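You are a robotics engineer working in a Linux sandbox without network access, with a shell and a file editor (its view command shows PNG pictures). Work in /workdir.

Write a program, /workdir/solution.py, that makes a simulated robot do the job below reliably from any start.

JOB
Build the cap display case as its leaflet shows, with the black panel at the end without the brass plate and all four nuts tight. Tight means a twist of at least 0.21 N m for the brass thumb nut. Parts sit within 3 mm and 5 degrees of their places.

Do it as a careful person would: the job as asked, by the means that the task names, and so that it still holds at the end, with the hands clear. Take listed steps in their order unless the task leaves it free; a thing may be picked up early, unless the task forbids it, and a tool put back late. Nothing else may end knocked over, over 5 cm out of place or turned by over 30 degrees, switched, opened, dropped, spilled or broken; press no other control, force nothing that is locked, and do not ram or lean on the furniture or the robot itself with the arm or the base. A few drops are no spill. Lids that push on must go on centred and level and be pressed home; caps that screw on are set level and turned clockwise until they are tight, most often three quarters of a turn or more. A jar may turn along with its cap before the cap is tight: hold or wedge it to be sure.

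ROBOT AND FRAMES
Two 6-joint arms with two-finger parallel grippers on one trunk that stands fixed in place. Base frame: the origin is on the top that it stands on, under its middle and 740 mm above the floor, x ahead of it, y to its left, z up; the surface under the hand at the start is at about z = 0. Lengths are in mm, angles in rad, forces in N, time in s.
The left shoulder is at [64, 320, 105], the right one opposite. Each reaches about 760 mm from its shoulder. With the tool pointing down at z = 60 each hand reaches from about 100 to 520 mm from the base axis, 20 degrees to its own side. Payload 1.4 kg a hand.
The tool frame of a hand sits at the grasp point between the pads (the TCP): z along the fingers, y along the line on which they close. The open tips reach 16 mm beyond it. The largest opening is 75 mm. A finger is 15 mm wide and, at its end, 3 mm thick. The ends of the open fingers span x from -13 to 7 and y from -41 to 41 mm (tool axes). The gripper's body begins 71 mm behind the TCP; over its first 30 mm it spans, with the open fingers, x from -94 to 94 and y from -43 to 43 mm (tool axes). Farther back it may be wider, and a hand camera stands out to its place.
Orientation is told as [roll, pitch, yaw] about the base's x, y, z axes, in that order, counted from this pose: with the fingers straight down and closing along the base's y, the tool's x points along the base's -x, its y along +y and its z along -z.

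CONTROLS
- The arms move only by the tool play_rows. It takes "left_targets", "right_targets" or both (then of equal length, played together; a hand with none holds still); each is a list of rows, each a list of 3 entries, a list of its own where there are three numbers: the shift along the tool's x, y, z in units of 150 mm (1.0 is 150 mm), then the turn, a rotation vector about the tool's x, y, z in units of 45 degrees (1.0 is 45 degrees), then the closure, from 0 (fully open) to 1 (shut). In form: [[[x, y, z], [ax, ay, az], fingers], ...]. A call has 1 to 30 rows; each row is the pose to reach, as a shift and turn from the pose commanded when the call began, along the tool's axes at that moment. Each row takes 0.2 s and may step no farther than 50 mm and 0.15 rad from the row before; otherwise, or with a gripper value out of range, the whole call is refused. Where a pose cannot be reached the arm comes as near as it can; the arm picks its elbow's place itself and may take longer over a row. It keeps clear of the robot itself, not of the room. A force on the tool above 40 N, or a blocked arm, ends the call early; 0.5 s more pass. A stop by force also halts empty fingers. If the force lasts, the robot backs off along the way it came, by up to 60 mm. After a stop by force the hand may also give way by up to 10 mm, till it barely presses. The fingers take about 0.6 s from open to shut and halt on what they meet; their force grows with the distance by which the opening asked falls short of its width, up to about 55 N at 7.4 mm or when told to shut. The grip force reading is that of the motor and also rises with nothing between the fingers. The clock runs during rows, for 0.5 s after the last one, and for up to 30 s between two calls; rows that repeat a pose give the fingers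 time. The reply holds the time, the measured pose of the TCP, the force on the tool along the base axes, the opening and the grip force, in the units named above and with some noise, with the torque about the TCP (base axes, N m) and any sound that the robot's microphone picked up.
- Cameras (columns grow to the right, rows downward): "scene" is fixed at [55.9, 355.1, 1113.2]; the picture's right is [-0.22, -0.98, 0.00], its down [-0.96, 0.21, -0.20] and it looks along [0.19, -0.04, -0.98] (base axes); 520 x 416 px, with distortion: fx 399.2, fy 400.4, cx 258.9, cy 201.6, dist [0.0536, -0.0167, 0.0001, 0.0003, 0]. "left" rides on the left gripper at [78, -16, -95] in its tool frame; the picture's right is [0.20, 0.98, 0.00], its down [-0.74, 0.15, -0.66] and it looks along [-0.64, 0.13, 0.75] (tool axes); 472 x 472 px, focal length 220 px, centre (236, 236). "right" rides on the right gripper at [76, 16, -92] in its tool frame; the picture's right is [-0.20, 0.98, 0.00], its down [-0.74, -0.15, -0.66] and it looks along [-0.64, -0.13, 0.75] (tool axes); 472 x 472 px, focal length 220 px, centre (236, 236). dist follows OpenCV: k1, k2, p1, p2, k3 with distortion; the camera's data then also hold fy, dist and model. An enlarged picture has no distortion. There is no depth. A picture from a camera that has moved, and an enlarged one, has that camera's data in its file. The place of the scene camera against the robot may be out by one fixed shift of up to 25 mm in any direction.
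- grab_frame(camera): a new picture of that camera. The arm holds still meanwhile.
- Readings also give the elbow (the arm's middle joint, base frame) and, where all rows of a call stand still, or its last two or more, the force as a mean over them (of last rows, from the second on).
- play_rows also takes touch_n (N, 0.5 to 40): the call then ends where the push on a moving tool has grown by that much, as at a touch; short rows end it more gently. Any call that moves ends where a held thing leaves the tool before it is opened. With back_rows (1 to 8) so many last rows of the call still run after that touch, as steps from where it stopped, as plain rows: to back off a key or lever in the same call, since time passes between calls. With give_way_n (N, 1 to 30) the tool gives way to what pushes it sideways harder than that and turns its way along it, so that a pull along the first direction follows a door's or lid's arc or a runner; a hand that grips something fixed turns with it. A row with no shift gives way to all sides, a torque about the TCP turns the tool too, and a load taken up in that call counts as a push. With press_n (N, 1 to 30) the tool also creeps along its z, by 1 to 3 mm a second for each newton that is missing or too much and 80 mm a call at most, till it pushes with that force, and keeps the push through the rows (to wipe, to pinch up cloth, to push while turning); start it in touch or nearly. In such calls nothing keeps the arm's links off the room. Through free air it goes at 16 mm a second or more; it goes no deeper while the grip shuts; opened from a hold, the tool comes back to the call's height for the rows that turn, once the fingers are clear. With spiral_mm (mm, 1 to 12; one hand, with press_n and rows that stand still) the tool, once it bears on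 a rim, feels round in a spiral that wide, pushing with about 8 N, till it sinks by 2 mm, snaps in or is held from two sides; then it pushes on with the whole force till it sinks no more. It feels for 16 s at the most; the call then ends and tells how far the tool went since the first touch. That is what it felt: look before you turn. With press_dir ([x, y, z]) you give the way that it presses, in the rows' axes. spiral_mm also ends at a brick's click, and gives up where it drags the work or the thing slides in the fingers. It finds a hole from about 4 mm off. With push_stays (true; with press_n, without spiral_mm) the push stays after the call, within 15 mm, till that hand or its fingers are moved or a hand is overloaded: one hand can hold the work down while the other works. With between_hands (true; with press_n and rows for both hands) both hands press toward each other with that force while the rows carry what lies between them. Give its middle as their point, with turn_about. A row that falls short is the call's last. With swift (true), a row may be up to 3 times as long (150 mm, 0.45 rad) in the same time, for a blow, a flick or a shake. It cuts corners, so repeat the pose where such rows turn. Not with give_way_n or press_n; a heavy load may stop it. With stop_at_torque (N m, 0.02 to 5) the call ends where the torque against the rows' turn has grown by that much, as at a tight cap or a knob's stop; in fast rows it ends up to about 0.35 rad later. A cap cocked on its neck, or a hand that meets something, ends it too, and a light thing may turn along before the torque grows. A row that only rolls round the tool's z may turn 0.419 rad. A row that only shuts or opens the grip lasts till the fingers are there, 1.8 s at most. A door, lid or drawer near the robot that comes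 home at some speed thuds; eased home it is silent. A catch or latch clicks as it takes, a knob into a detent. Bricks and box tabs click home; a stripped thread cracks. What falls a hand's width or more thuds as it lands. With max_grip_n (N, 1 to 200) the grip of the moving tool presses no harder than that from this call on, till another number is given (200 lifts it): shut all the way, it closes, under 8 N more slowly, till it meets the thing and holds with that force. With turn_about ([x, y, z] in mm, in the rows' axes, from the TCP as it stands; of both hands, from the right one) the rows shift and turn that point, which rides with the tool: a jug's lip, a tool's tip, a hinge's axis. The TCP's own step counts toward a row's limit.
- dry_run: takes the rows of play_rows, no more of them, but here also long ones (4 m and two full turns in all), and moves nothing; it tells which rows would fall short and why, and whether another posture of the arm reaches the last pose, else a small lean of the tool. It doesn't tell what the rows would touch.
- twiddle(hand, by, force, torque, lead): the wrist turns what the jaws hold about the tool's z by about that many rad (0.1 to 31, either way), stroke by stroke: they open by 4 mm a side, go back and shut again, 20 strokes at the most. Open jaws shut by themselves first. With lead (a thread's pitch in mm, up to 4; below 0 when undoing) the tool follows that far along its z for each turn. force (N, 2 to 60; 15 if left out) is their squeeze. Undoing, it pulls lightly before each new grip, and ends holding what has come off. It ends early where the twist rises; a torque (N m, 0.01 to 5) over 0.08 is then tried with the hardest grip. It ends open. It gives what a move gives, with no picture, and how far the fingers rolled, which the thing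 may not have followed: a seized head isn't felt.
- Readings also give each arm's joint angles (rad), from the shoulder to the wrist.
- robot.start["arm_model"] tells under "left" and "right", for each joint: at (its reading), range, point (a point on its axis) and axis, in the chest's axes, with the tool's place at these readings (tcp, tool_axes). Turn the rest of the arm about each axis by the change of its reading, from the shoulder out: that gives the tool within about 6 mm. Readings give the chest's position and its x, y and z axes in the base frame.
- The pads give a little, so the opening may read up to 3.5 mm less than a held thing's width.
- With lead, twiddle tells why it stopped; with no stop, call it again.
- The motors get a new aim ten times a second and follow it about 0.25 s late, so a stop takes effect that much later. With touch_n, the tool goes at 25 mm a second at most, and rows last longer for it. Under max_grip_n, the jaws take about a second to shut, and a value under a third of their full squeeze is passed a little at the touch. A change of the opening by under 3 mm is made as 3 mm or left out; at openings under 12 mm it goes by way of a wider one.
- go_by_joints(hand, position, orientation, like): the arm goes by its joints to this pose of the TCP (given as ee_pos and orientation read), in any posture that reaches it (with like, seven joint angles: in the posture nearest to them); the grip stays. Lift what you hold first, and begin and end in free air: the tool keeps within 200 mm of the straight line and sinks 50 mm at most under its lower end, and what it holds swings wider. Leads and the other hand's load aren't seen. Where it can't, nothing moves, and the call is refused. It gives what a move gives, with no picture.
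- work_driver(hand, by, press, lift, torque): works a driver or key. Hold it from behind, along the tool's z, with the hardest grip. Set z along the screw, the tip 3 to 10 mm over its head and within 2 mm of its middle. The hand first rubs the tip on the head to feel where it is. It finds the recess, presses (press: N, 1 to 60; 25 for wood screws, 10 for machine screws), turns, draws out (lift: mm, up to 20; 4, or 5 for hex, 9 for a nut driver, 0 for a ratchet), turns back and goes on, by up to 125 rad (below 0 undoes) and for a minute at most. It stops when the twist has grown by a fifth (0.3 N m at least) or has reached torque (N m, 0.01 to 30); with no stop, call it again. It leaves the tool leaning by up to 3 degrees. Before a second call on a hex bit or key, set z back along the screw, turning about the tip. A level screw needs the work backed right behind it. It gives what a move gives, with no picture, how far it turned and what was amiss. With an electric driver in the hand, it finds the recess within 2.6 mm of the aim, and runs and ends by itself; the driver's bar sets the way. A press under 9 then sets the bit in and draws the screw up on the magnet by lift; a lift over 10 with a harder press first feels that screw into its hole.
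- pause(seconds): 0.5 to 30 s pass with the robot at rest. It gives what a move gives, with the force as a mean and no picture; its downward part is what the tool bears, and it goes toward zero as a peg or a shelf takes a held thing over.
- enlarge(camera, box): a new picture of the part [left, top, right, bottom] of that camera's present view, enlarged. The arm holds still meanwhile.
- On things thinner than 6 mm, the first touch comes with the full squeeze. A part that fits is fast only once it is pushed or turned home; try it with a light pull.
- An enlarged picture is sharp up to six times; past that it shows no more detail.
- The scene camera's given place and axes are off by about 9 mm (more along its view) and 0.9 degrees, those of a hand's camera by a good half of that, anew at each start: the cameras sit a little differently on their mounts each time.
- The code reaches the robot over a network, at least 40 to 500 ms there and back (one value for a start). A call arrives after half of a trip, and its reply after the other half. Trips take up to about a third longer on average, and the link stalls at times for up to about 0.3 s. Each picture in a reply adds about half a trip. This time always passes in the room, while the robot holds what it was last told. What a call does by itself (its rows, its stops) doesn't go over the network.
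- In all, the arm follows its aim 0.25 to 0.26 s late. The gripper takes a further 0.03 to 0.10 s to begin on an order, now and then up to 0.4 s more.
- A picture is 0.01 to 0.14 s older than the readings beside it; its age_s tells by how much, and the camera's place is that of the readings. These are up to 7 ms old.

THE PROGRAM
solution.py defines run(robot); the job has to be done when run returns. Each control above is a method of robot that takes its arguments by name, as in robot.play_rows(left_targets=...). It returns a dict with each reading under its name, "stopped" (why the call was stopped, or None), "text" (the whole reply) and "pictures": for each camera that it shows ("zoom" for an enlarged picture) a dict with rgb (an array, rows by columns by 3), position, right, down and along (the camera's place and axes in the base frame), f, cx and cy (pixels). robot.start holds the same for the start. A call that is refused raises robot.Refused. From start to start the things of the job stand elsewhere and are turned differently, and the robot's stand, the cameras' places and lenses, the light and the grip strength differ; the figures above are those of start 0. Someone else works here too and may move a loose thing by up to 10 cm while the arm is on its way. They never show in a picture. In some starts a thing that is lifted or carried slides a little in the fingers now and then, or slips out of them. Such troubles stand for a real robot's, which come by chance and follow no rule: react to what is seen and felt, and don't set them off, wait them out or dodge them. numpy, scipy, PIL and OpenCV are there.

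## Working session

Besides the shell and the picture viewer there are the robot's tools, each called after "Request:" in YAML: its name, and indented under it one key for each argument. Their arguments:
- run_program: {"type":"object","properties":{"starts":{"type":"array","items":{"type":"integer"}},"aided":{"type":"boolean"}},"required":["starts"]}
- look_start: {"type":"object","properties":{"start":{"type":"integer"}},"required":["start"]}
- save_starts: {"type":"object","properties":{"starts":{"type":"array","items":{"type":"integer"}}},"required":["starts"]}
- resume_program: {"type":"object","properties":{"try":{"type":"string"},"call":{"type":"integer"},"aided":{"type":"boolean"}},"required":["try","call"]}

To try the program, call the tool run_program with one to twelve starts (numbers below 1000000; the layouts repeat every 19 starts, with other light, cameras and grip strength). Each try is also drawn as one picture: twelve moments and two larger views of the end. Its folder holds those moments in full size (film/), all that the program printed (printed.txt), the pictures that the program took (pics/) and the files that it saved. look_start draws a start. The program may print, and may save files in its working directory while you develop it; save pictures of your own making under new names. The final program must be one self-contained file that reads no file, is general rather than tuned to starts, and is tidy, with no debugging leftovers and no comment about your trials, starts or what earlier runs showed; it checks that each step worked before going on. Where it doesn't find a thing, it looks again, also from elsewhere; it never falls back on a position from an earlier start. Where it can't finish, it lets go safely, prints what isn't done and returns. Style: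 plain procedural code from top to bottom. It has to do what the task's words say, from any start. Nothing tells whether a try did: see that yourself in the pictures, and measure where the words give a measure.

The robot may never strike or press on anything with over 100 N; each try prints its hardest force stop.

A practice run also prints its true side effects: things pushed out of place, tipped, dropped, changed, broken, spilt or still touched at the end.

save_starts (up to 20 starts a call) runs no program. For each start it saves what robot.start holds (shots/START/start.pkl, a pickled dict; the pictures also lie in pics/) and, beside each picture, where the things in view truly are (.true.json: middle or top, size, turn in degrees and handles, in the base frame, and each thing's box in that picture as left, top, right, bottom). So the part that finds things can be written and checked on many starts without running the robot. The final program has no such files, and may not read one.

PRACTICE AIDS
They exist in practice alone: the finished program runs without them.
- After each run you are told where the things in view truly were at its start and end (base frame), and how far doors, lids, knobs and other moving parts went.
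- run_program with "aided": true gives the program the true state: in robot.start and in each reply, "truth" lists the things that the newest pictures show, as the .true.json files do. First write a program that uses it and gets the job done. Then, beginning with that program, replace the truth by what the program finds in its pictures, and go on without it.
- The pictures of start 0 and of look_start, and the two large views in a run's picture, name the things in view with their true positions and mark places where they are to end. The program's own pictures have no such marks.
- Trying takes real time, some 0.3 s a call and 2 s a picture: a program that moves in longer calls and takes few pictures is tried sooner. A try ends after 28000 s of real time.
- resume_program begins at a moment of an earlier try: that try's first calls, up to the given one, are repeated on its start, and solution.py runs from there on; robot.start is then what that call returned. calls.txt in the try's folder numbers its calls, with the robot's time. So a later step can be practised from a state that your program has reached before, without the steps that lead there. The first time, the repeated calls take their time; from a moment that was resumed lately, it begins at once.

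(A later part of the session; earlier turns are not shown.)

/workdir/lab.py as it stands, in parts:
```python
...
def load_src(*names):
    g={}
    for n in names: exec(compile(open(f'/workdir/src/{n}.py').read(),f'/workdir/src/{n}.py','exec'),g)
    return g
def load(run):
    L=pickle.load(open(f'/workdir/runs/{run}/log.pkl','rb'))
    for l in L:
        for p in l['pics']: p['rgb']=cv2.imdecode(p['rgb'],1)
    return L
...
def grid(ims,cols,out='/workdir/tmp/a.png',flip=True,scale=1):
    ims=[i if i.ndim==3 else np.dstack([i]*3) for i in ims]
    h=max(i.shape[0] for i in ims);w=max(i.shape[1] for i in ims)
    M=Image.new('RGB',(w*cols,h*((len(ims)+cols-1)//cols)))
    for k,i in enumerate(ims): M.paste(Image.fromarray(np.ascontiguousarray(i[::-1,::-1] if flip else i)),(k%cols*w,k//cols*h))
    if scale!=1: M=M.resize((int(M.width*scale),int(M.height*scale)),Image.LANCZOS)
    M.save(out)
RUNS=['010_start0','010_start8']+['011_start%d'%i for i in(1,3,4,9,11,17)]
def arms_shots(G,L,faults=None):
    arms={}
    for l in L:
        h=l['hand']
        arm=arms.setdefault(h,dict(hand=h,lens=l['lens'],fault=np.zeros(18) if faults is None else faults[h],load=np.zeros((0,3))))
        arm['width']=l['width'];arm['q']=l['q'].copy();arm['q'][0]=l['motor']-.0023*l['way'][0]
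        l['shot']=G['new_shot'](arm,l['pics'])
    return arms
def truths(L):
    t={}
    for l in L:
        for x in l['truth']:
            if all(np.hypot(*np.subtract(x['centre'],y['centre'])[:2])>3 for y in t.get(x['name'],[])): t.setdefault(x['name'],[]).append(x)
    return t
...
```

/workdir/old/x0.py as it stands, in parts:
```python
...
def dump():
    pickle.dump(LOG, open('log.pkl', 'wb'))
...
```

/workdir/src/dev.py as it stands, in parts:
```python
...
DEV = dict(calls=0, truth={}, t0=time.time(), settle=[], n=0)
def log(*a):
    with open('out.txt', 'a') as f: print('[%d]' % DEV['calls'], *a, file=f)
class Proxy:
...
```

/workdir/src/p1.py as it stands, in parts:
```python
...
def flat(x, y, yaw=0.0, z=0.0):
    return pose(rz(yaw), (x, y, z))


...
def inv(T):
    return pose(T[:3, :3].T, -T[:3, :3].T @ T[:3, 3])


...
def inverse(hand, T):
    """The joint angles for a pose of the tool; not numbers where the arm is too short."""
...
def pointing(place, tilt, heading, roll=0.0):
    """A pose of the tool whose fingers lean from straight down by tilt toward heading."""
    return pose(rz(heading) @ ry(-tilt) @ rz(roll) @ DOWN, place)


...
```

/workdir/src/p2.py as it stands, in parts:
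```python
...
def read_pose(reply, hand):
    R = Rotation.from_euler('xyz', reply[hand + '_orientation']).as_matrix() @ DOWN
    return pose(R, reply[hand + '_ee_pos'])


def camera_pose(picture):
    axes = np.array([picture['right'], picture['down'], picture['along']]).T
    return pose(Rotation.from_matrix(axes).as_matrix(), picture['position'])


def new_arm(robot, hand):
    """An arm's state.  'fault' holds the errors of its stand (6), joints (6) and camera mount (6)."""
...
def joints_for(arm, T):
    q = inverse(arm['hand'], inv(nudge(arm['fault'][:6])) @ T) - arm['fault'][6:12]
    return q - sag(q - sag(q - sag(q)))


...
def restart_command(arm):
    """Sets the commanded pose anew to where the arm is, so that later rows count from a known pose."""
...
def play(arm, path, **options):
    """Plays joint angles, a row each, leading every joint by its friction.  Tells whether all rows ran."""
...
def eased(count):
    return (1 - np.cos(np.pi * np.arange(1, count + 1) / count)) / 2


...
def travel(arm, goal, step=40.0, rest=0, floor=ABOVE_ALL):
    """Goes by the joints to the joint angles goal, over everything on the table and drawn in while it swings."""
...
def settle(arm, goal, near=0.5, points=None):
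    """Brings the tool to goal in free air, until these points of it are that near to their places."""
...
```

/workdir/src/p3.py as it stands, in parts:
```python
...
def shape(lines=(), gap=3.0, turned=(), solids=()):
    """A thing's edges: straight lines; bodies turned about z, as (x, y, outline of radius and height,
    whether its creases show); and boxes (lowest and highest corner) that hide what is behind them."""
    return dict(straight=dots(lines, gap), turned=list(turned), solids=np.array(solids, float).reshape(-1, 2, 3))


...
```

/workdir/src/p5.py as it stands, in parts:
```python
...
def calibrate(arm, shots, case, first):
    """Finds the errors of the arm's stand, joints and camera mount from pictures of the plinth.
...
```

View /workdir/tmp/a.png

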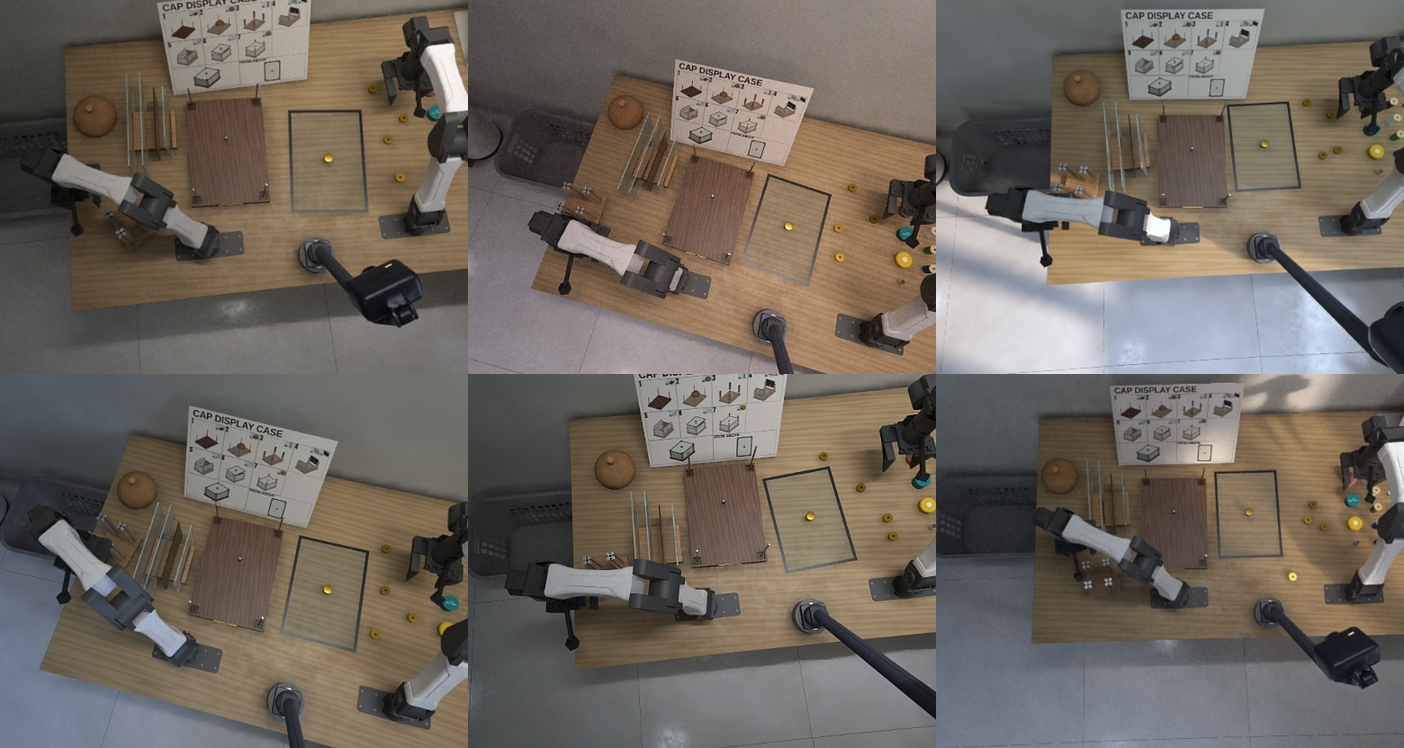

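```bash
cd /workdir; cat >> lab.py <<'E'

def unpack(f):
    d=pickle.load(open(f,'rb'))
    for s in d['shots']:
        for p in s['pictures']: p['rgb']=cv2.imdecode(p['rgb'],1)
        h,w=s['pictures'][0]['rgb'].shape[:2]
        s['hidden']=np.unpackbits(s['hidden'])[:h*w].reshape(h,w)>0
    return d
ALL=('p1','dev','p2','p3','p4','p5','p6','p7')
E
cat > tmp/v.py <<'E'
import sys;sys.path.insert(0,'.')
from lab import *
S=pickle.load(open('runs/012_start17/settle.pkl','rb'))
np.set_printoptions(precision=1)
for s in S[:34]: print(s[1],s[2]*1000,''.join('-0+'[int(w)+1] for w in s[3]),s[4]*1000,'%.2f'%s[5])
m=[]
for f in glob.glob('runs/012_*/settle.pkl'):
    S=pickle.load(open(f,'rb'))
    m+=[(s[1],s[5]) for s in S]
m=np.array(m);print([(k,(m[:,0]==k).sum(),np.percentile(m[m[:,0]==k,1],[50,90]).round(2)) for k in range(7)])
G=load_src(*ALL);globals().update(G)
for run in RUNS[:3]:
    L=load(run);arms=arms_shots(G,L);t=truths(L)['case plinth'][0]
    calibrate(arms['left'],[l['shot'] for l in L if l['hand']=='left' and l['tag']=='cal'],flat(*t['centre'][:2],0),True);print(DEV['cal'])
E
OMP_NUM_THREADS=1 python3 tmp/v.py
```

```text
0 [-3.4 -2.1 -1.7 -1.1  1.6  0.8] ++-+++ [ 3.3  1.9 -8.   0.8  0.8  1. ] 1.74
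1 [-1.6  0.2  4.4  2.9 -0.  -2.5] ----++ [-0.2 -0.2 -9.6 -0.2  2.5  1.9] 2.91
2 [ 2.9 -1.6  4.4 -4.5 -3.8 -0.4] -++++- [-1.8  0.  -5.3  2.7  2.4 -0.7] 0.80
3 [2.2 0.8 0.2 1.4 0.6 1.6] +-+--- [ 1.2 -1.5 -0.8 -1.8 -1.4 -1.1] 1.04
4 [-3.4  1.9 -4.5  1.3 -0.3  0.6] ++++++ [ 3.4 -0.7 -0.6 -0.4 -0.9  0.5] 1.66
5 [-1.3  1.2 -4.8 -0.7  3.4 -3.3] -+-+-+ [-0.   1.2 -5.1  0.9 -1.1  1.1] 2.11
6 [ 2.  -5.5 10.4 -0.3 -2.  -1. ] -+--+- [-1.3  2.4 -9.9  0.2  2.2 -2.2] 3.22
0 [ 2.5 -1.5  2.  -2.9 -2.7 -2.8] +-+--- [ 0.7 -3.1  0.5 -0.1  0.2 -3.2] 0.47
1 [-0.2 -0.7  1.6 -1.8  3.1  3.2] +-+--- [ 3.2 -4.6  2.5 -3.  -2.4 -6. ] 0.69
2 [-1.1  7.2 -8.4  7.7 -2.2 -3.5] +-+-++ [ 3.  -5.3  4.1 -4.9  0.7 -2.9] 0.97
3 [-1.1 -2.7  3.2 -6.1  4.7  5.7] -+-+-- [ 1.9  1.9 -4.3  2.9 -1.6 -6.4] 1.65
4 [ 0.9 -0.3  0.5  5.1 -2.7 -1.7] --+-++ [ 0.8 -0.8 -1.1 -3.3  3.1 -0.8] 2.07
5 [-0.2  2.3 -3.2  0.5 -0.7  0.6] +-++-- [ 1.7 -1.1 -0.6  1.8  0.4 -2.4] 0.83
6 [-0.2 -2.6  1.9 -3.1  4.4 -1.1] -+-+-+ [ 1.5  1.2 -3.8  2.3 -0.4 -1.9] 1.42
0 [-3.4  0.4 -0.8  4.3  4.1  2. ] --+-++ [ 1.2 -1.5 -1.9 -0.7  4.  -3. ] 1.18
1 [ 0.3  0.3 -0.9  0.1 -1.   2.3] -+-+++ [-2.2 -1.1 -2.7  3.6  8.1 -1. ] 0.53
2 [ 0.3 -0.4 -0.1 -1.2 -3.8  0. ] ++-+-+ [-1.9 -0.8 -3.6  3.7  7.1  1.3] 1.10
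3 [-0.  -0.   2.2 -0.9 -1.5 -2.8] +----+ [-1.6 -1.3 -3.7  2.4  3.4  1.4] 0.84
4 [-0.   3.5 -2.   3.2 -1.5  0.4] +-+--- [-1.7 -1.3 -1.4  1.5  1.8 -1.4] 1.03
5 [ -0.3  -6.2   6.4 -10.    0.6   0.7] ++-+-+ [-1.7  2.2 -3.4  4.7  0.3 -1.1] 1.92
6 [ 0.4  0.2 -2.7  5.6 -2.4 -0.6] --+-++ [-2.  -4.   3.1 -5.3  1.  -0.3] 1.39
0 [ 1.6  0.5 -2.2 -3.  -2.6 -2.7] ++-+-- [-1.7 -3.7  0.4  0.3 -1.4 -1. ] 1.72
1 [ 1.6 -2.7  5.1 -1.3  2.9  0.9] ++---- [-0.  -3.2 -1.8 -2.7 -4.1 -3.7] 1.72
2 [-1.4  0.2  2.7 -0.9 -0.1  0.3] +-+-++ [ 1.6 -6.   3.3 -4.  -1.2 -2.7] 1.09
3 [ 0.8  2.9 -3.3 -0.1 -0.5 -2.6] --+-++ [ 0.2 -5.8  6.  -4.9 -1.3 -2.4] 0.88
4 [-0.1 -0.8 -2.4  3.9  1.8  2.5] ++---- [ 1.  -2.9  2.8 -4.9 -1.7 -5. ] 1.03
5 [-1.   0.8  3.8 -2.7 -0.2 -0. ] +--+++ [ 0.9 -3.8  0.4 -1.   0.1 -2.5] 1.33
6 [ 0.6  0.1 -0.8  2.4 -0.7 -1.2] -++--+ [-0.1 -3.   4.2 -3.7 -0.2 -2.5] 0.69
0 [ 1.1 -0.  -3.8 -3.9  0.2  1.6] +-+--- [ 0.5 -2.9  3.4 -1.3 -0.9 -3.7] 2.96
1 [-0.   5.1 -5.5  7.7 -0.6  0.1] +---++ [ 1.7 -2.9 -0.4 -5.1 -0.7 -2.1] 1.29
2 [-2.6  0.3 -0.5  0.   2.7 -0.8] ++-+-+ [ 1.6  2.2 -5.9  2.5 -1.3 -2. ] 0.44
3 [-1.6 -0.9 -0.2  0.3  0.7  4.8] -+-++- [-1.   2.5 -6.4  2.6  1.4 -2.8] 0.78
4 [ 4.7  0.3  3.1 -3.9 -5.5 -6.2] ---+++ [-2.6  1.6 -6.6  2.9  2.1  2. ] 1.24
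5 [ 2.2  0.1 -3.4  3.9  1.2  4.8] +++--- [ 2.1  1.9 -3.5 -1.  -3.4 -4.2] 1.19
[(0, np.int64(75), array([2.1, 3.1])), (1, np.int64(74), array([1.8, 3.2])), (2, np.int64(74), array([1.7, 3. ])), (3, np.int64(74), array([1.6, 2.8])), (4, np.int64(74), array([1.7, 3.3])), (5, np.int64(74), array([1.8, 2.7])), (6, np.int64(73), array([1.5, 2.9]))]
(np.float64(0.855767881808009), np.float64(0.3397543117004981))
(np.float64(0.8916150192294157), np.float64(0.4166662125557211))
(np.float64(0.8988525754097922), np.float64(0.5785052663138915))
```

```bash
cd /workdir; cat > src/e1.py <<'E'
def run(robot):
    robot = Proxy(robot); arm = new_arm(robot, 'left'); L = []
    play(arm, [arm['q'] - [0, 0.5 * part, 0, 0, 0, 0] for part in eased(8)]); restart_command(arm)
    global FRICTION, BACKLASH
    for T in (pointing((440, 240, 270), .6, .2), pointing((190, 0, 200), .5, -1.35)):
        q0 = joints_for(arm, T); travel(arm, q0, rest=3)
        keepF = FRICTION, BACKLASH; FRICTION, BACKLASH = np.zeros(6), 0
        def go(tag, ds):
            play(arm, [q0 + np.array(d) * np.ones(6) / 1000 for d in ds]); L.append((tag, np.array(ds[-1]) * np.ones(6), (arm['q'] - q0) * 1000))
        for d in list(range(0, 21)) + list(range(20, -21, -1)) + list(range(-20, 1)): go('stair', [d, d])
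        for n in (1, 3, 6, 12):
            for a, b in ((0, 12), (12, -12), (-12, 12), (12, 0)): go('ramp%d' % n, [a + (b - a) * e for e in eased(n)] + [b, b])
        for rep in range(3):
            go('far', [20 * (-1) ** rep] * 3)
            go('hold', [0, 0]); go('hold', [0] * 20)
        for amp, n, per in ((14, 20, 2), (14, 28, 4), (24, 28, 2), (10, 28, 6)):
            for rep in range(2):
                go('far', [20 * (-1) ** rep] * 3)
                go('dither%d_%d_%d' % (amp, n, per), [amp * (1 - k / n) * np.cos(2 * np.pi * k / per) * np.array([.7, 1, 1, .8, .8, .8]) for k in range(n)] + [0, 0])
        FRICTION, BACKLASH = keepF
    pickle.dump(L, open('e1.pkl', 'wb'))
E
{ cat src/p1.py; echo "RESUME=None"; cat src/dev.py src/p2.py src/p3.py src/e1.py; } > solution.py
```

```text
(no output)
```

Request:
run_program:
  starts: [17,2]

```text
start 17: the program ran to its end; ended at 438 s after 258 calls; force stops 0; side effects: none; picture: runs/013_start17/film.png
truly, at the start (base frame, mm): case plinth middle [323.0, 311.0, 79.0], turned -92.0 degrees; slotted post middle [95.0, 590.0, 76.0], turned -84.0 degrees; slotted post middle [159.0, 597.0, 76.0], turned -84.0 degrees; slotted post middle [102.0, 527.0, 76.0], turned -84.0 degrees; slotted post middle [166.0, 534.0, 76.0], turned -84.0 degrees; short panel middle [379.0, 479.0, 68.0], turned 3.0 degrees; back panel middle [377.0, 517.0, 68.0], turned 3.0 degrees; long panel middle [375.0, 555.0, 68.0], turned 3.0 degrees; long panel middle [373.0, 593.0, 68.0], turned 3.0 degrees; cap block middle [507.0, 716.0, 41.0], turned 77.0 degrees; case lid middle [355.0, 45.0, 14.0], turned -90.0 degrees; brass thumb nut middle [122.0, -93.0, 7.0], turned 86.0 degrees; brass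 thumb nut middle [322.0, -164.0, 7.0], turned 165.0 degrees; brass thumb nut middle [297.0, -219.0, 7.0], turned -137.0 degrees; brass thumb nut middle [380.0, -187.0, 7.0], turned 31.0 degrees; button tin middle [388.0, -325.0, 13.0], turned -90.0 degrees
truly, at the end (base frame, mm): case plinth middle [323.0, 311.0, 79.0], turned -92.0 degrees; slotted post middle [95.0, 590.0, 76.0], turned -84.0 degrees; slotted post middle [159.0, 597.0, 76.0], turned -84.0 degrees; slotted post middle [102.0, 527.0, 76.0], turned -84.0 degrees; slotted post middle [166.0, 534.0, 76.0], turned -84.0 degrees; short panel middle [379.0, 479.0, 68.0], turned 3.0 degrees; back panel middle [377.0, 517.0, 68.0], turned 3.0 degrees; long panel middle [375.0, 555.0, 68.0], turned 3.0 degrees; long panel middle [373.0, 593.0, 68.0], turned 3.0 degrees; cap block middle [507.0, 716.0, 41.0], turned 77.0 degrees; case lid middle [355.0, 45.0, 14.0], turned -90.0 degrees; brass thumb nut middle [122.0, -93.0, 7.0], turned 86.0 degrees; brass thumb nut middle [322.0, -164.0, 7.0], turned 165.0 degrees; brass thumb nut middle [297.0, -219.0, 7.0], turned -137.0 degrees; brass thumb nut middle [380.0, -187.0, 7.0], turned 31.0 degrees; button tin middle [388.0, -325.0, 13.0], turned -90.0 degrees

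start 2: the program ran to its end; ended at 407 s after 258 calls; force stops 0; side effects: none; picture: runs/013_start2/film.png
truly, at the start (base frame, mm): case plinth middle [336.0, 219.0, 79.0], turned -92.0 degrees; slotted post middle [102.0, 525.0, 76.0], turned -61.0 degrees; slotted post middle [158.0, 555.0, 76.0], turned -61.0 degrees; slotted post middle [133.0, 469.0, 76.0], turned -61.0 degrees; slotted post middle [189.0, 499.0, 76.0], turned -61.0 degrees; short panel middle [424.0, 385.0, 67.0], turned -2.0 degrees; back panel middle [423.0, 417.0, 68.0], turned -2.0 degrees; long panel middle [425.0, 455.0, 68.0], turned -2.0 degrees; long panel middle [426.0, 493.0, 68.0], turned -2.0 degrees; cap block middle [491.0, 610.0, 41.0], turned -180.0 degrees; case lid middle [280.0, -79.0, 14.0], turned 84.0 degrees; brass thumb nut middle [201.0, -282.0, 7.0], turned 46.0 degrees; brass thumb nut middle [321.0, -269.0, 7.0], turned 44.0 degrees; brass thumb nut middle [384.0, -329.0, 7.0], turned -127.0 degrees; brass thumb nut middle [491.0, -252.0, 7.0], turned 0.0 degrees; post holder middle [145.0, 512.0, 14.0], turned -61.0 degrees
truly, at the end (base frame, mm): case plinth middle [336.0, 219.0, 79.0], turned -92.0 degrees; slotted post middle [102.0, 525.0, 76.0], turned -61.0 degrees; slotted post middle [158.0, 555.0, 76.0], turned -61.0 degrees; slotted post middle [133.0, 469.0, 76.0], turned -61.0 degrees; slotted post middle [189.0, 499.0, 76.0], turned -61.0 degrees; short panel middle [424.0, 385.0, 67.0], turned -2.0 degrees; back panel middle [423.0, 417.0, 68.0], turned -2.0 degrees; long panel middle [425.0, 455.0, 68.0], turned -2.0 degrees; long panel middle [426.0, 493.0, 68.0], turned -2.0 degrees; cap block middle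 [491.0, 610.0, 41.0], turned -180.0 degrees; case lid middle [280.0, -79.0, 14.0], turned 84.0 degrees; brass thumb nut middle [201.0, -282.0, 7.0], turned 46.0 degrees; brass thumb nut middle [321.0, -269.0, 7.0], turned 44.0 degrees; brass thumb nut middle [384.0, -329.0, 7.0], turned -127.0 degrees; brass thumb nut middle [491.0, -252.0, 7.0], turned 0.0 degrees; button tin middle [388.0, -425.0, 13.0], turned -90.0 degrees
```

```bash
cd /workdir; cat > tmp/v.py <<'E'
import sys;sys.path.insert(0,'.')
from lab import *
np.set_printoptions(precision=1)
ims=[]
for s in(17,2):
    L=pickle.load(open(f'runs/013_start{s}/e1.pkl','rb'));n=len(L)//2
    for H in(L[:n],L[n:]):
        for j in range(6):
            im=np.full((230,230,3),255,np.uint8);S=[(l[1][j],l[2][j]) for l in H if l[0]=='stair']
            cv2.line(im,(15,215),(215,15),(200,200,200));P=(np.array(S)*[5,-5]+115).astype(np.int32);cv2.polylines(im,[P],False,(0,0,200))
            for p in P: cv2.circle(im,tuple(map(int,p)),1,(200,0,0))
            ims.append(im)
        if s==17 and H[0] is L[0]:
            for l in H:
                if l[0] not in('stair','far'): print(l[0],l[1][0],l[2]-l[1])
        else:
            for l in H:
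                if l[0][:6]=='dither': print(l[0],l[2]-l[1])
grid(ims,6,flip=False)
E
OMP_NUM_THREADS=1 python3 tmp/v.py
```

```text
ramp1 12.0 [ -4.8  -7.3 -10.9  -5.1  -7.6 -10.9]
ramp1 -12.0 [ 2.6 12.7 11.5  5.8  7.3  7.6]
ramp1 12.0 [ -2.3 -11.3  -4.9  -3.5  -9.4  -6.4]
ramp1 0.0 [3.1 0.2 7.8 5.2 2.9 3.7]
ramp3 12.0 [-3.5 -9.2 -5.5 -3.9 -6.5 -5.9]
ramp3 -12.0 [ 3.6 12.7 -3.3 12.   5.   5.6]
ramp3 12.0 [ -4.9 -11.2  -8.1  -7.3 -10.5  -4.2]
ramp3 0.0 [1.3 1.5 2.5 4.1 1.2 6.6]
ramp6 12.0 [ -5.6 -11.7   6.  -11.2  -5.1  -1.3]
ramp6 -12.0 [ 6.4  9.4 13.9  5.3  4.   6.7]
ramp6 12.0 [ -5.7 -13.9   2.6 -12.4  -8.6  -5.3]
ramp6 0.0 [ 0.5  2.8 11.7  4.6  4.3  5.7]
ramp12 12.0 [-4.2 -8.4  6.  -7.6 -4.4 -4.2]
ramp12 -12.0 [ 4.  11.5  2.1  7.8  5.   8.5]
ramp12 12.0 [ -6.9 -10.    1.7  -9.4  -7.1  -6.2]
ramp12 0.0 [-0.4  3.4 10.9 -1.2  5.8  3.3]
hold 0.0 [ 0.1 10.4  5.8  8.9 11.1 10.7]
hold 0.0 [-0.5  8.8  6.9  7.  10.7  9.9]
hold 0.0 [-10.8  -0.4 -16.9   1.1  -2.5  -1.6]
hold 0.0 [ -6.4   1.2 -20.2   4.   -5.1  -4.1]
hold 0.0 [-0.3 13.4  8.1  5.8 11.1 10.7]
hold 0.0 [-0.7 11.5  9.6  3.6 10.1 10.5]
dither14_20_2 0.0 [ 0.2  0.9  0.6  0.7 -0.1  1.9]
dither14_20_2 0.0 [-2.1 -3.1  0.4  1.5  2.5  3. ]
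dither14_28_4 0.0 [-0.5  3.3  0.8  3.5 -0.2  1.3]
dither14_28_4 0.0 [-1.7 -1.5  7.8 -3.3 -0.6  0.4]
dither24_28_2 0.0 [-3.1 -3.3  2.6 -0.6 -0.4  0.5]
dither24_28_2 0.0 [-3.1  3.1 -3.3  2.4  2.9  3. ]
dither10_28_6 0.0 [-2.2  0.1  5.7 -3.8  2.3  2.2]
dither10_28_6 0.0 [-1.3 -1.7  6.6 -3.1  1.9  1.4]
dither14_20_2 [-0.7 -1.5  7.  -1.8  0.   0.8]
dither14_20_2 [-4.2 -0.7  2.2  2.1  0.7  2.1]
dither14_28_4 [-3.2 -3.8  7.2 -0.3  3.1  3. ]
dither14_28_4 [-4.6 -3.8  4.3  1.5  3.7  2.6]
dither24_28_2 [-3.7 -3.7  7.5 -0.6  2.4  1.7]
dither24_28_2 [-2.6 -5.5  8.5 -2.4  0.3  2.8]
dither10_28_6 [-2.9 -1.   7.6 -1.3  2.3  4.2]
dither10_28_6 [-8.1 -4.8  2.3 -1.8  4.7  3.6]
dither14_20_2 [-0.9 -0.2  5.6 -1.3  2.1  3.3]
dither14_20_2 [-0.7  2.3 -6.8  2.5  0.6 -1.6]
dither14_28_4 [-1.7  3.1  5.1 -2.1  1.6  2.8]
dither14_28_4 [-1.1 -4.8  7.3 -2.   1.3  2.6]
dither24_28_2 [ 1.7  1.6  4.4 -2.9 -0.4 -0.7]
dither24_28_2 [-0.3  2.6 -1.1 -0.2  0.4  0.5]
dither10_28_6 [-1.3  0.6  4.7 -2.1 -0.3  0.9]
dither10_28_6 [-1.1 -3.3  6.3 -2.1 -0.2 -0.5]
dither14_20_2 [-0.5 -1.   4.1  0.4  0.9 -1.2]
dither14_20_2 [-1.3 -1.9  1.7 -1.4  1.3  1.9]
dither14_28_4 [-2.4  0.8  4.7 -0.1  2.1  3.8]
dither14_28_4 [-0.4 -2.1  5.5 -0.8  0.6  2.4]
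dither24_28_2 [-4.2 -0.6  2.7  3.3  2.   3.6]
dither24_28_2 [-3.6 -0.4  3.5 -0.4  0.2  1.6]
dither10_28_6 [-4.9 -4.1  4.8 -1.1  5.4  6.6]
dither10_28_6 [-4.4 -6.   7.7 -3.6  2.8  4.6]
```

View /workdir/tmp/a.png

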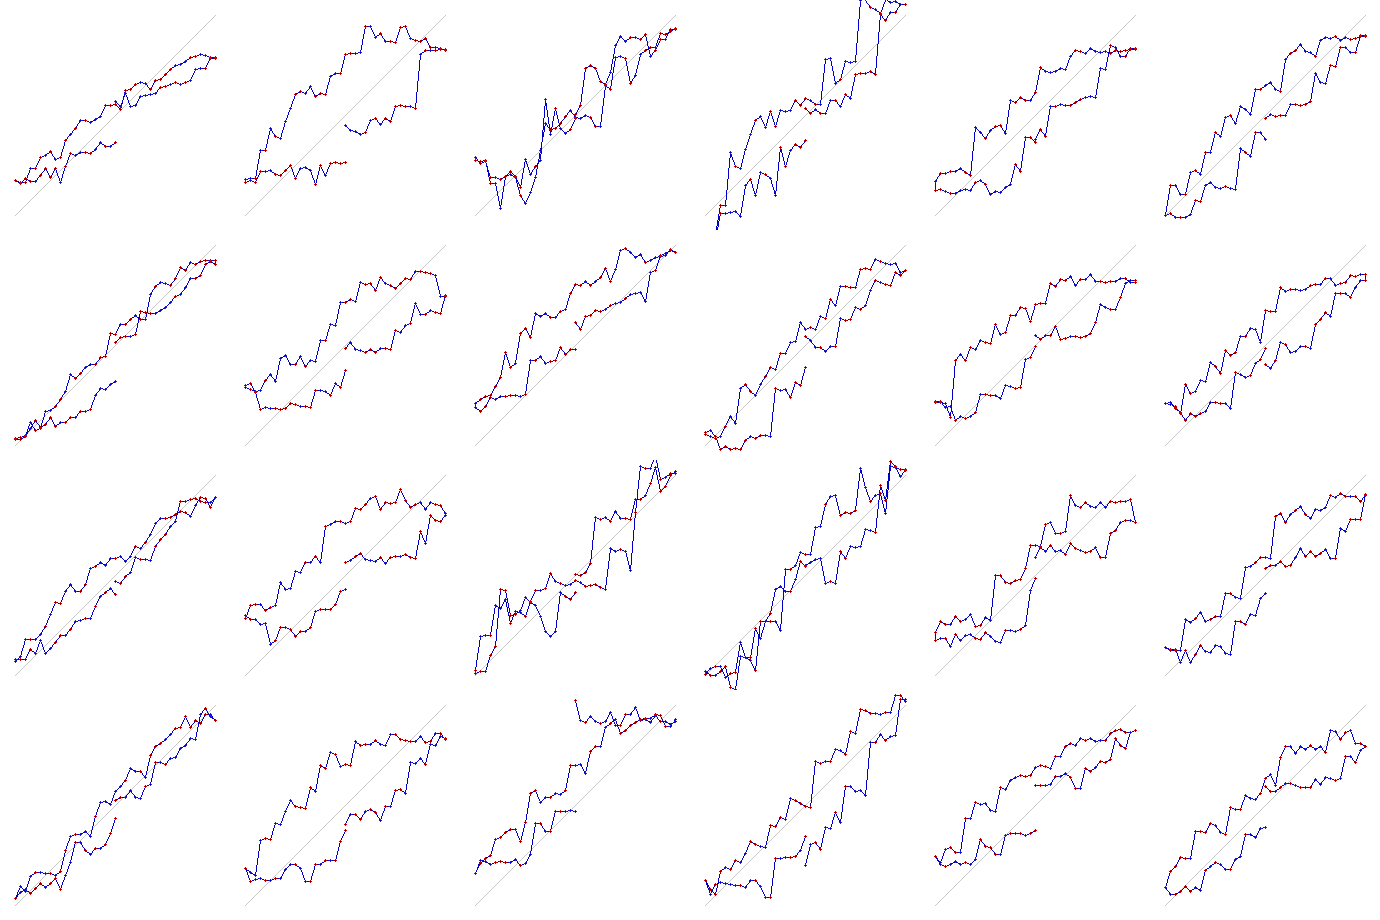

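```bash
cd /workdir; cat > src/e1.py <<'E'
def run(robot):
    robot = Proxy(robot); arm = new_arm(robot, 'left'); L = []
    play(arm, [arm['q'] - [0, 0.5 * part, 0, 0, 0, 0] for part in eased(8)]); restart_command(arm)
    global FRICTION, BACKLASH
    q0 = joints_for(arm, pointing((440, 240, 270), .6, .2)); travel(arm, q0, rest=3)
    FRICTION, BACKLASH = np.zeros(6), 0
    def rec(tag, d):
        r = DEV['last']; L.append((tag, d, (inverse('left', read_pose(r, 'left')) - q0) * 1000, (np.array(r['left_joint angles'])[[0, 1, 3, 4, 5, 6]] - q0) * 1000, np.array(r['left_ee_pos']), np.array(r['left_orientation']), np.array(r['left_ft_force'])))
    for k in range(6): robot.pause(seconds=.5); rec('pause', np.zeros(6))
    for k in range(6): play(arm, [q0] * 2); rec('same', np.zeros(6))
    for k in range(4):
        p = robot.grab_frame(camera='left')['pictures']['left']; log('cam', (inverse('left', camera_pose(p) @ inv(arm['lens'])) - q0) * 1000)
    for j in range(6):
        for d in list(range(0, 22, 2)) + list(range(22, -22, -2)) + list(range(-22, 1, 2)):
            play(arm, [q0 + np.eye(6)[j] * d / 1000] * 2); rec('j%d' % j, np.eye(6)[j] * d)
    log(DEV['last']['text']); log({k: v for k, v in DEV['last'].items() if k.startswith('left')})
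    pickle.dump(L, open('e1.pkl', 'wb'))
E
{ cat src/p1.py; echo "RESUME=None"; cat src/dev.py src/p2.py src/p3.py src/e1.py; } > solution.py
```

```text
(no output)
```

Request:
run_program:
  starts: [17]

```text
start 17: the program ran to its end; ended at 319 s after 290 calls; force stops 0; side effects: none; picture: runs/014_start17/film.png
truly, at the start (base frame, mm): case plinth middle [323.0, 311.0, 79.0], turned -92.0 degrees; slotted post middle [95.0, 590.0, 76.0], turned -84.0 degrees; slotted post middle [159.0, 597.0, 76.0], turned -84.0 degrees; slotted post middle [102.0, 527.0, 76.0], turned -84.0 degrees; slotted post middle [166.0, 534.0, 76.0], turned -84.0 degrees; short panel middle [379.0, 479.0, 68.0], turned 3.0 degrees; back panel middle [377.0, 517.0, 68.0], turned 3.0 degrees; long panel middle [375.0, 555.0, 68.0], turned 3.0 degrees; long panel middle [373.0, 593.0, 68.0], turned 3.0 degrees; cap block middle [507.0, 716.0, 41.0], turned 77.0 degrees; case lid middle [355.0, 45.0, 14.0], turned -90.0 degrees; brass thumb nut middle [122.0, -93.0, 7.0], turned 86.0 degrees; brass thumb nut middle [322.0, -164.0, 7.0], turned 165.0 degrees; brass thumb nut middle [297.0, -219.0, 7.0], turned -137.0 degrees; brass thumb nut middle [380.0, -187.0, 7.0], turned 31.0 degrees; button tin middle [388.0, -325.0, 13.0], turned -90.0 degrees
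truly, at the end (base frame, mm): case plinth middle [323.0, 311.0, 79.0], turned -92.0 degrees; slotted post middle [95.0, 590.0, 76.0], turned -84.0 degrees; slotted post middle [159.0, 597.0, 76.0], turned -84.0 degrees; slotted post middle [102.0, 527.0, 76.0], turned -84.0 degrees; slotted post middle [166.0, 534.0, 76.0], turned -84.0 degrees; short panel middle [379.0, 479.0, 68.0], turned 3.0 degrees; back panel middle [377.0, 517.0, 68.0], turned 3.0 degrees; long panel middle [375.0, 555.0, 68.0], turned 3.0 degrees; long panel middle [373.0, 593.0, 68.0], turned 3.0 degrees; cap block middle [507.0, 716.0, 41.0], turned 77.0 degrees; case lid middle [355.0, 45.0, 14.0], turned -90.0 degrees; brass thumb nut middle [122.0, -93.0, 7.0], turned 86.0 degrees; brass thumb nut middle [322.0, -164.0, 7.0], turned 165.0 degrees; brass thumb nut middle [297.0, -219.0, 7.0], turned -137.0 degrees; brass thumb nut middle [380.0, -187.0, 7.0], turned 31.0 degrees; button tin middle [388.0, -325.0, 13.0], turned -90.0 degrees
```

```bash
cd /workdir; cat runs/014_start17/out.txt | cut -c1-700; cat > tmp/v.py <<'E'
import sys;sys.path.insert(0,'.')
from lab import *
np.set_printoptions(precision=1)
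L=pickle.load(open(f'runs/014_start17/e1.pkl','rb'))
for l in L[:12]: print(l[0],l[2],l[3],l[4],l[5]*1000)
ims=[]
for k in(2,3):
  for j in range(6):
    im=np.full((230,230,3),255,np.uint8);cv2.line(im,(15,215),(215,15),(200,200,200))
    for i in list(range(6))+[j]:
        S=[(l[1][j],l[k][i]) for l in L if l[0]=='j%d'%j]
        P=(np.array(S)*[4.5,-4.5]+115).astype(np.int32);cv2.polylines(im,[P],False,(0,0,200) if i==j else (230,180,180))
    ims.append(im)
grid(ims,6,flip=False)
E
OMP_NUM_THREADS=1 python3 tmp/v.py
```

```text
[17] cam [-1.16  1.44 -6.12  5.56  4.44 -0.94]
[18] cam [-1.16  1.44 -6.12  5.56  4.44 -0.94]
[19] cam [-1.16  1.48 -6.17  5.62  4.42 -0.94]
[20] cam [-1.16  1.54 -6.24  5.71  4.43 -0.94]
[290] t: 319.3
left_ee_pos: [440.8, 240.7, 275.2]
left_orientation: [0.0, -0.616, 0.193]
left_ft_force: [-0.7, -0.9, -0.4]
left_wrist_torque: [0.0, -0.02, 0.02]
left_gripper_width: 75.0
left_grasp_force: 0.0
left_joint angles: [0.216, 0.215, 0.0, 1.028, 1.321, 1.803, 0.34]
left_elbow: [135.0, 283.9, 363.0]
right_ee_pos: [397.7, -295.4, 124.3]
right_orientation: [0.009, 0.014, -0.002]
right_ft_force: [-0.1, 0.2, -0.8]
right_wrist_torque: [-0.01, 0.01, 0.01]
right_gripper_width: 75.0
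right_grasp_force: 0.1
right_joint angles: [0.009, 0.445, 0.0, 1.283, 1.426, 1.562, 0.01]
right_elbow: [193.9, -299.0, 343.1]
left joints allow a turn about the tool's z of: [2.443, -1.745]
chest position: [0.1, -0.3, 105.1]
chest axes: [[1.0, 0.0, 0.0], [0.0, 1.0, 0.0], [0.0, 0.0, 1.0]]
[290] {'left_ee_pos': [440.8, 240.7, 275.2], 'left_orientation': [0.0, -0.616, 0.193], 'left_ft_force': [-0.7, -0.9, -0.4], 'left_wrist_torque': [0.0, -0.02, 0.02], 'left_gripper_width': 75.0, 'left_grasp_force': 0.0, 'left_joint angles': [0.216, 0.215, 0.0, 1.028, 1.321, 1.803, 0.34], 'left_elbow': [135.0, 283.9, 363.0], "left joints allow a turn about the tool's z of": [2.443, -1.745]}
pause [ 2.  -0.  -3.1  4.4  3.3 -1.4] [ 432.3    1.1   -3.9    5.5 1574.5   -1.8] [440.1 241.8 274.6] [   0. -614.  204.]
pause [ 2.3  0.3 -3.5  4.4  3.1 -1.7] [ 432.3    1.1   -3.9    5.5 1574.5   -1.8] [440.2 241.9 274.6] [   0. -614.  204.]
pause [ 2.3  0.6 -4.3  4.9  3.1 -1.7] [ 432.3    1.1   -3.9    5.5 1574.5   -1.8] [440.2 241.9 274.7] [   0. -614.  204.]
pause [ 2.6  0.4 -4.1  4.8  2.9 -1.9] [ 432.3    1.1   -3.9    5.5 1574.5   -1.8] [440.2 242.  274.7] [   0. -614.  204.]
pause [ 2.7  1.2 -5.5  5.5  2.9 -2. ] [ 432.3    1.1   -4.9    5.5 1574.5   -1.8] [440.3 242.  274.8] [   0. -614.  204.]
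pause [ 2.7  1.2 -5.5  5.5  2.9 -2. ] [ 432.3    1.1   -4.9    5.5 1574.5   -1.8] [440.3 242.  274.8] [   0. -614.  204.]
same [-1.2  1.4 -7.3  5.5  4.6 -0.8] [ 435.3    1.1   -6.9    5.5 1576.5    0.2] [440.3 240.7 275.3] [   0. -616.  202.]
same [-1.2  1.1 -6.4  4.9  4.6 -0.8] [ 435.3    1.1   -6.9    5.5 1576.5    0.2] [440.3 240.7 275.2] [   0. -616.  202.]
same [-1.3  0.3 -5.1  4.3  4.6 -0.7] [ 435.3    1.1   -6.9    5.5 1576.5    0.2] [440.2 240.7 275.1] [   0. -616.  202.]
same [-1.3  0.3 -5.1  4.3  4.6 -0.7] [ 435.3    1.1   -4.9    5.5 1576.5    0.2] [440.2 240.7 275.1] [   0. -616.  202.]
same [-1.3  0.1 -4.2  3.7  4.6 -0.7] [ 435.3    1.1   -4.9    5.5 1576.5    0.2] [440.2 240.7 275. ] [   0. -616.  202.]
same [-1.3  0.1 -4.2  3.7  4.6 -0.7] [ 435.3    1.1   -4.9    5.5 1576.5    0.2] [440.2 240.7 275. ] [   0. -616.  202.]
```

View /workdir/tmp/a.png

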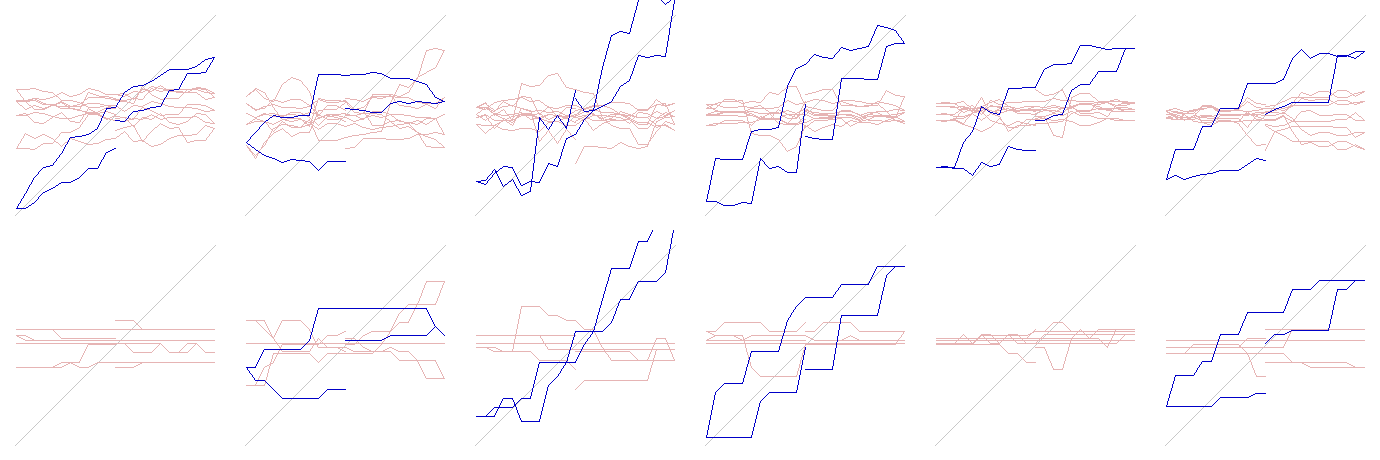

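```bash
cd /workdir; cat > tmp/v.py <<'E'
import sys;sys.path.insert(0,'.')
from lab import *
G=load_src('p1','dev','p2');globals().update(G)
np.set_printoptions(precision=0)
L=pickle.load(open(f'runs/014_start17/e1.pkl','rb'))
q0=joints_for(dict(hand='left',fault=np.zeros(18)),pointing((440,240,270),.6,.2));print(q0*1000)
for j in range(6):
    print('j',j+1);S=[l for l in L if l[0]=='j%d'%j]
    Q=np.array([l[3]/1000+q0 for l in S]);Q[:,0]*=-1;Q[:,4]-=np.pi/2;Q=(Q-q0)*1000
    print('cmd',' '.join('%3.0f'%l[1][j] for l in S))
    for i in range(6):
        if np.ptp(Q[:,i])>2.5: print(' q%d'%(i+1),' '.join('%3.0f'%x for x in Q[:,i]))
    if j in(0,4): print(' ik',' '.join('%3.0f'%l[2][j] for l in S))
    if j<3:
        for k in((1,) if j==0 else (0,2)): print(' F%s'%'xyz'[k],' '.join('%3.0f'%(10*l[6][k]) for l in S))
E
OMP_NUM_THREADS=1 python3 tmp/v.py
```

```text
[-217.  214. 1035. 1319.  234.  351.]
j 1
cmd   0   2   4   6   8  10  12  14  16  18  20  22  20  18  16  14  12  10   8   6   4   2   0  -2  -4  -6  -8 -10 -12 -14 -16 -18 -20 -22 -20 -18 -16 -14 -12 -10  -8  -6  -4  -2   0
 q1  -1  -1   1   1   2   2   6   6   9   9   9  13  13  11   9   9   9   8   8   6   6   4   1   1  -3  -3  -6  -6  -8 -12 -13 -15 -17 -20 -20 -20 -17 -17 -15 -15 -15 -12 -12  -8  -6
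 q3  -5  -5  -5  -4  -4  -4  -4  -4  -4  -4  -4  -4  -4  -4  -4  -4  -4  -4  -4  -4  -4  -4  -4  -4  -4  -5  -5  -4  -5  -5  -5  -5  -5  -5  -5  -5  -5  -5  -4  -4  -4   0   0   0   0
 q4   6   6   6   4   4   4   4   4   4   4   4   4   4   4   4   4   4   4   4   4   4   4   4   4   4   4   4   4   4   4   4   4   4   4   4   4   4   4   2   2   2   2   2   2   2
 q5   6   6   6   4   4   6   6   6   4   6   6   6   6   6   6   6   6   6   6   4   4   4   4   4   4   4   4   4   4   4   2   4   4   4   4   4   2   4   4   4   4   4   4   4   2
 ik  -1  -1   1   1   2   2   5   6   9   9  10  13  12  11  10  10  10   9   8   7   6   5   2   1  -3  -4  -5  -5  -8 -11 -12 -14 -17 -21 -21 -19 -17 -16 -15 -15 -14 -12 -12  -8  -7
 Fy   0 -12  -4  -5   0  -9   4  -6  -2   1  -4 -11   1  -3   9  12   4   5   1   2   8  10   1   4   6  -2  -5   3   3   8   0  13  18   1  -4  -1   6   5   5 -14 -11  -5 -14   1  -1
j 2
cmd   0   2   4   6   8  10  12  14  16  18  20  22  20  18  16  14  12  10   8   6   4   2   0  -2  -4  -6  -8 -10 -12 -14 -16 -18 -20 -22 -20 -18 -16 -14 -12 -10  -8  -6  -4  -2   0
 q1  -6  -6  -6  -5  -5  -5  -5  -5  -5  -5  -5  -5  -1  -1  -3  -3  -3  -3  -3  -3  -5  -3  -3  -3  -3  -3  -1  -1  -1  -1  -3  -1  -1  -1  -1  -1  -3  -1  -3  -3  -3  -3  -1  -1  -3
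 q2   1   1   1   1   1   2   2   2   2   2   4   2   4   8   8   8   8   8   8   8   8   8   8   8   8   8   1  -1  -1  -1  -1  -1  -5  -5  -8  -8 -10 -12 -12 -12 -12 -12 -10 -10 -10
 q3   0   0   2   3   3   3   5   5   9   9   9  14  14  14   9   9   7   3   0  -2  -2  -2  -2  -2  -2  -4  -2  -2  -2  -2  -2  -9  -9  -9  -9  -5  -4   0   0   0   0   0   2   2   3
 q4   2   2  -0  -1  -1  -0  -1  -1  -3  -3  -3  -7  -7  -7  -3  -3  -3  -1  -1  -1  -1  -1  -0  -0  -0   2  -1  -1  -1  -1   2   6   6   6   6   4   2   6   6   6   4  -0  -0  -0  -1
 Fx  11  10  -1   4   1 -15   2   3  -4  -4 -11  -6 -17 -16 -19   0 -12 -21  -8  -8  -7  -4   7  14  -1   7  14  11   7  -4   5 -16  19   4  11  12   5 -23   0  -6   4  10 -15  -6   8
 Fz   2   4  -5   8   8 -16  10   9  14  -1  11   1 -13  -8 -22   6   0  -8 -15  -6 -10  -3   1   8   3   6  25  12   6   5  -5 -20   2  -9   9  27  -1 -24  -8 -10   3   7 -11  -7  14
j 3
cmd   0   2   4   6   8  10  12  14  16  18  20  22  20  18  16  14  12  10   8   6   4   2   0  -2  -4  -6  -8 -10 -12 -14 -16 -18 -20 -22 -20 -18 -16 -14 -12 -10  -8  -6  -4  -2   0
 q2 -10  -8  -8  -8  -8  -8  -8  -8  -8  -1  -1  -1  -1  -1  -1  -1  -1  -1  -1  -1  -1  -1  -1  -1  -1  -1   2   2   2   2   2   2   2   2   2   2   2   2   2   2   2   2   2   2   2
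 q3   3   3   3   3   5  10  10  14  14  14  16  28  28  28  23  23  17  17  17  10   3   0  -4  -4  -7  -9 -17 -17 -17 -12 -12 -16 -16 -16 -16 -14 -14 -14 -12 -12  -4  -4  -4  -4   3
 q4  -1  -1  -1  -1  -1  -1  -1  -3  -3   2   2  -3  -3  -3  -3  -3  -3  -3  -3  -0   4   4   6   6   7   7   9   9   9  -1  -1  -0  -0  -0  -0  -1  -1  -1  -1  -1  -3  -3  -3  -3  -5
 q5   2   2   2   2   2   2   2   2   2   2   2   2   2   2   2   2   2   2   2   2   2   2   2   2   2   2   2   2   2   2   2   2   2   1   1   1   1   1   1   1   1   1  -1   1   1
 Fx  -6  21  -4 -11  -2  11  -6  -6   0   4  14   1 -16  -6  -5  -9   6  -1  -8 -15  -7  -8 -20  -3  19  -9   4  -7 -12   8  -2  -7  -7  -5   2  19   0   6  11   9   4  -2  12  -1 -10
 Fz  10  14  18  -9  14  10  -1 -12   1   9  19   0 -15 -14 -13 -16  13 -15  -3 -13  -7 -13 -17  -6  10 -12   7   8 -18  22  -7 -21 -20  -7  -3   7  -7   2   9  19  -1   1  11   8  -7
j 4
cmd   0   2   4   6   8  10  12  14  16  18  20  22  20  18  16  14  12  10   8   6   4   2   0  -2  -4  -6  -8 -10 -12 -14 -16 -18 -20 -22 -20 -18 -16 -14 -12 -10  -8  -6  -4  -2   0
 q1  -1  -1  -1  -1   1   1  -1  -1  -1  -1  -1   1   1   1   1  -1  -1  -3  -1  -1  -1  -1  -3   1  -1  -1  -1  -1  -1  -1  -1  -1  -1  -1  -1  -1  -1  -1  -1  -1  -1   1  -1  -1  -1
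 q3   3   3   5   5   5   5   3   3   3   3   3   3   0   0   0   0   0   0   0   0   0   0   0  -7  -7  -7  -7  -7  -5   2   2   2   2   3   3   5   5   5   5   5   3   3   3   3   5
 q4  -5  -5  -5  -5   7   7   7   7   7  16  18  18  18  18  18  14  14  14  14  11  11  11  11   9   6  -1  -1  -1  -1  -8  -8  -8 -10 -20 -20 -20 -20 -20 -20 -12 -10 -10 -10 -10  -0
j 5
cmd   0   2   4   6   8  10  12  14  16  18  20  22  20  18  16  14  12  10   8   6   4   2   0  -2  -4  -6  -8 -10 -12 -14 -16 -18 -20 -22 -20 -18 -16 -14 -12 -10  -8  -6  -4  -2   0
 q1  -1  -1  -1  -1   1   1   1  -1  -1  -1  -1  -1  -1  -1  -1  -1  -3  -3  -1  -1  -1  -1  -1  -1  -3  -3  -1  -3  -3  -3  -3  -3  -3  -3  -3  -1  -1   1  -1   1   1  -3  -1  -1  -1
 q3   3   3   5   5   3   3   3   3   3   3   3   3   3   3   3   3   3   3   3   3   3   3   3   2   2   2   2   2   2   0   0   0   0   0   0   0   0   0   0   0   0  -2  -2  -4  -4
 q4  -0  -0  -5  -5   2   4   2   4   4   4   4   4   4   4  -0   2   2   2   2   2   2   2   2   2   2   2   2   2   2   2   2   2   2   2   2   2   2   2   2   2   2   2   2   2   4
 q5  -1  -1   1   1   6   6   6   9   9   9  15  15  15  16  15  15  15  15  11  11  11  11   6   6   6   6   1   1   1  -5  -6 -10 -10 -10 -12 -12 -12 -12 -12 -12 -12  -8  -8  -8  -8
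 ik  -1  -1  -0   0   5   7   7  10  10  10  15  15  15  15  15  15  15  15  11  11  11  10   6   6   6   6   0   1   2  -4  -6 -12 -12 -12 -12 -12 -12 -13 -11 -11 -11  -7  -8  -8  -8
j 6
cmd   0   2   4   6   8  10  12  14  16  18  20  22  20  18  16  14  12  10   8   6   4   2   0  -2  -4  -6  -8 -10 -12 -14 -16 -18 -20 -22 -20 -18 -16 -14 -12 -10  -8  -6  -4  -2   0
 q1  -1  -3  -3  -1  -1  -1  -1  -1  -1  -1  -1  -3  -3  -1  -1  -1   1   1   1  -1   1  -1  -1  -1  -1  -1  -1  -1  -1  -1  -1  -1  -1   1  -1  -1   1  -1  -1  -1  -1  -1  -3   1   1
 q3  -4  -4  -4  -4  -4  -5  -5  -5  -5  -5  -5  -5  -5  -4  -4  -4  -4  -4  -4  -4  -2  -2  -2  -2  -2   0   0   0   0   0   0  -2  -2  -2  -2  -2  -2  -2  -2  -2  -2  -2  -2  -7  -7
 q4   4   4   4   4   4   4   4   4   4   4   4   4   4   4   4   4   4   4   4   4  -0  -0  -0  -0  -0  -0  -0  -0  -0  -0  -0  -0  -0  -0  -0  -0  -0  -0  -0  -0  -0  -0   2   2   2
 q5  -8  -3  -3  -3  -3  -3  -3  -3  -3  -3  -3  -3  -3  -3  -3  -3  -3  -3  -3   1  -1  -1  -1  -1  -1  -1   1   1   1   1   1   1   1  -1  -1   1  -1  -1  -1   1   1   1   1  -1  -1
 q6   0   2   2   3   3   3   3   3  12  12  14  14  14  14  14  14  14  12  12  12   7   7   7   7   7   2   2   2  -4  -4  -7  -7  -7 -14 -14 -14 -14 -14 -14 -12 -12 -12 -12 -11 -11
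```

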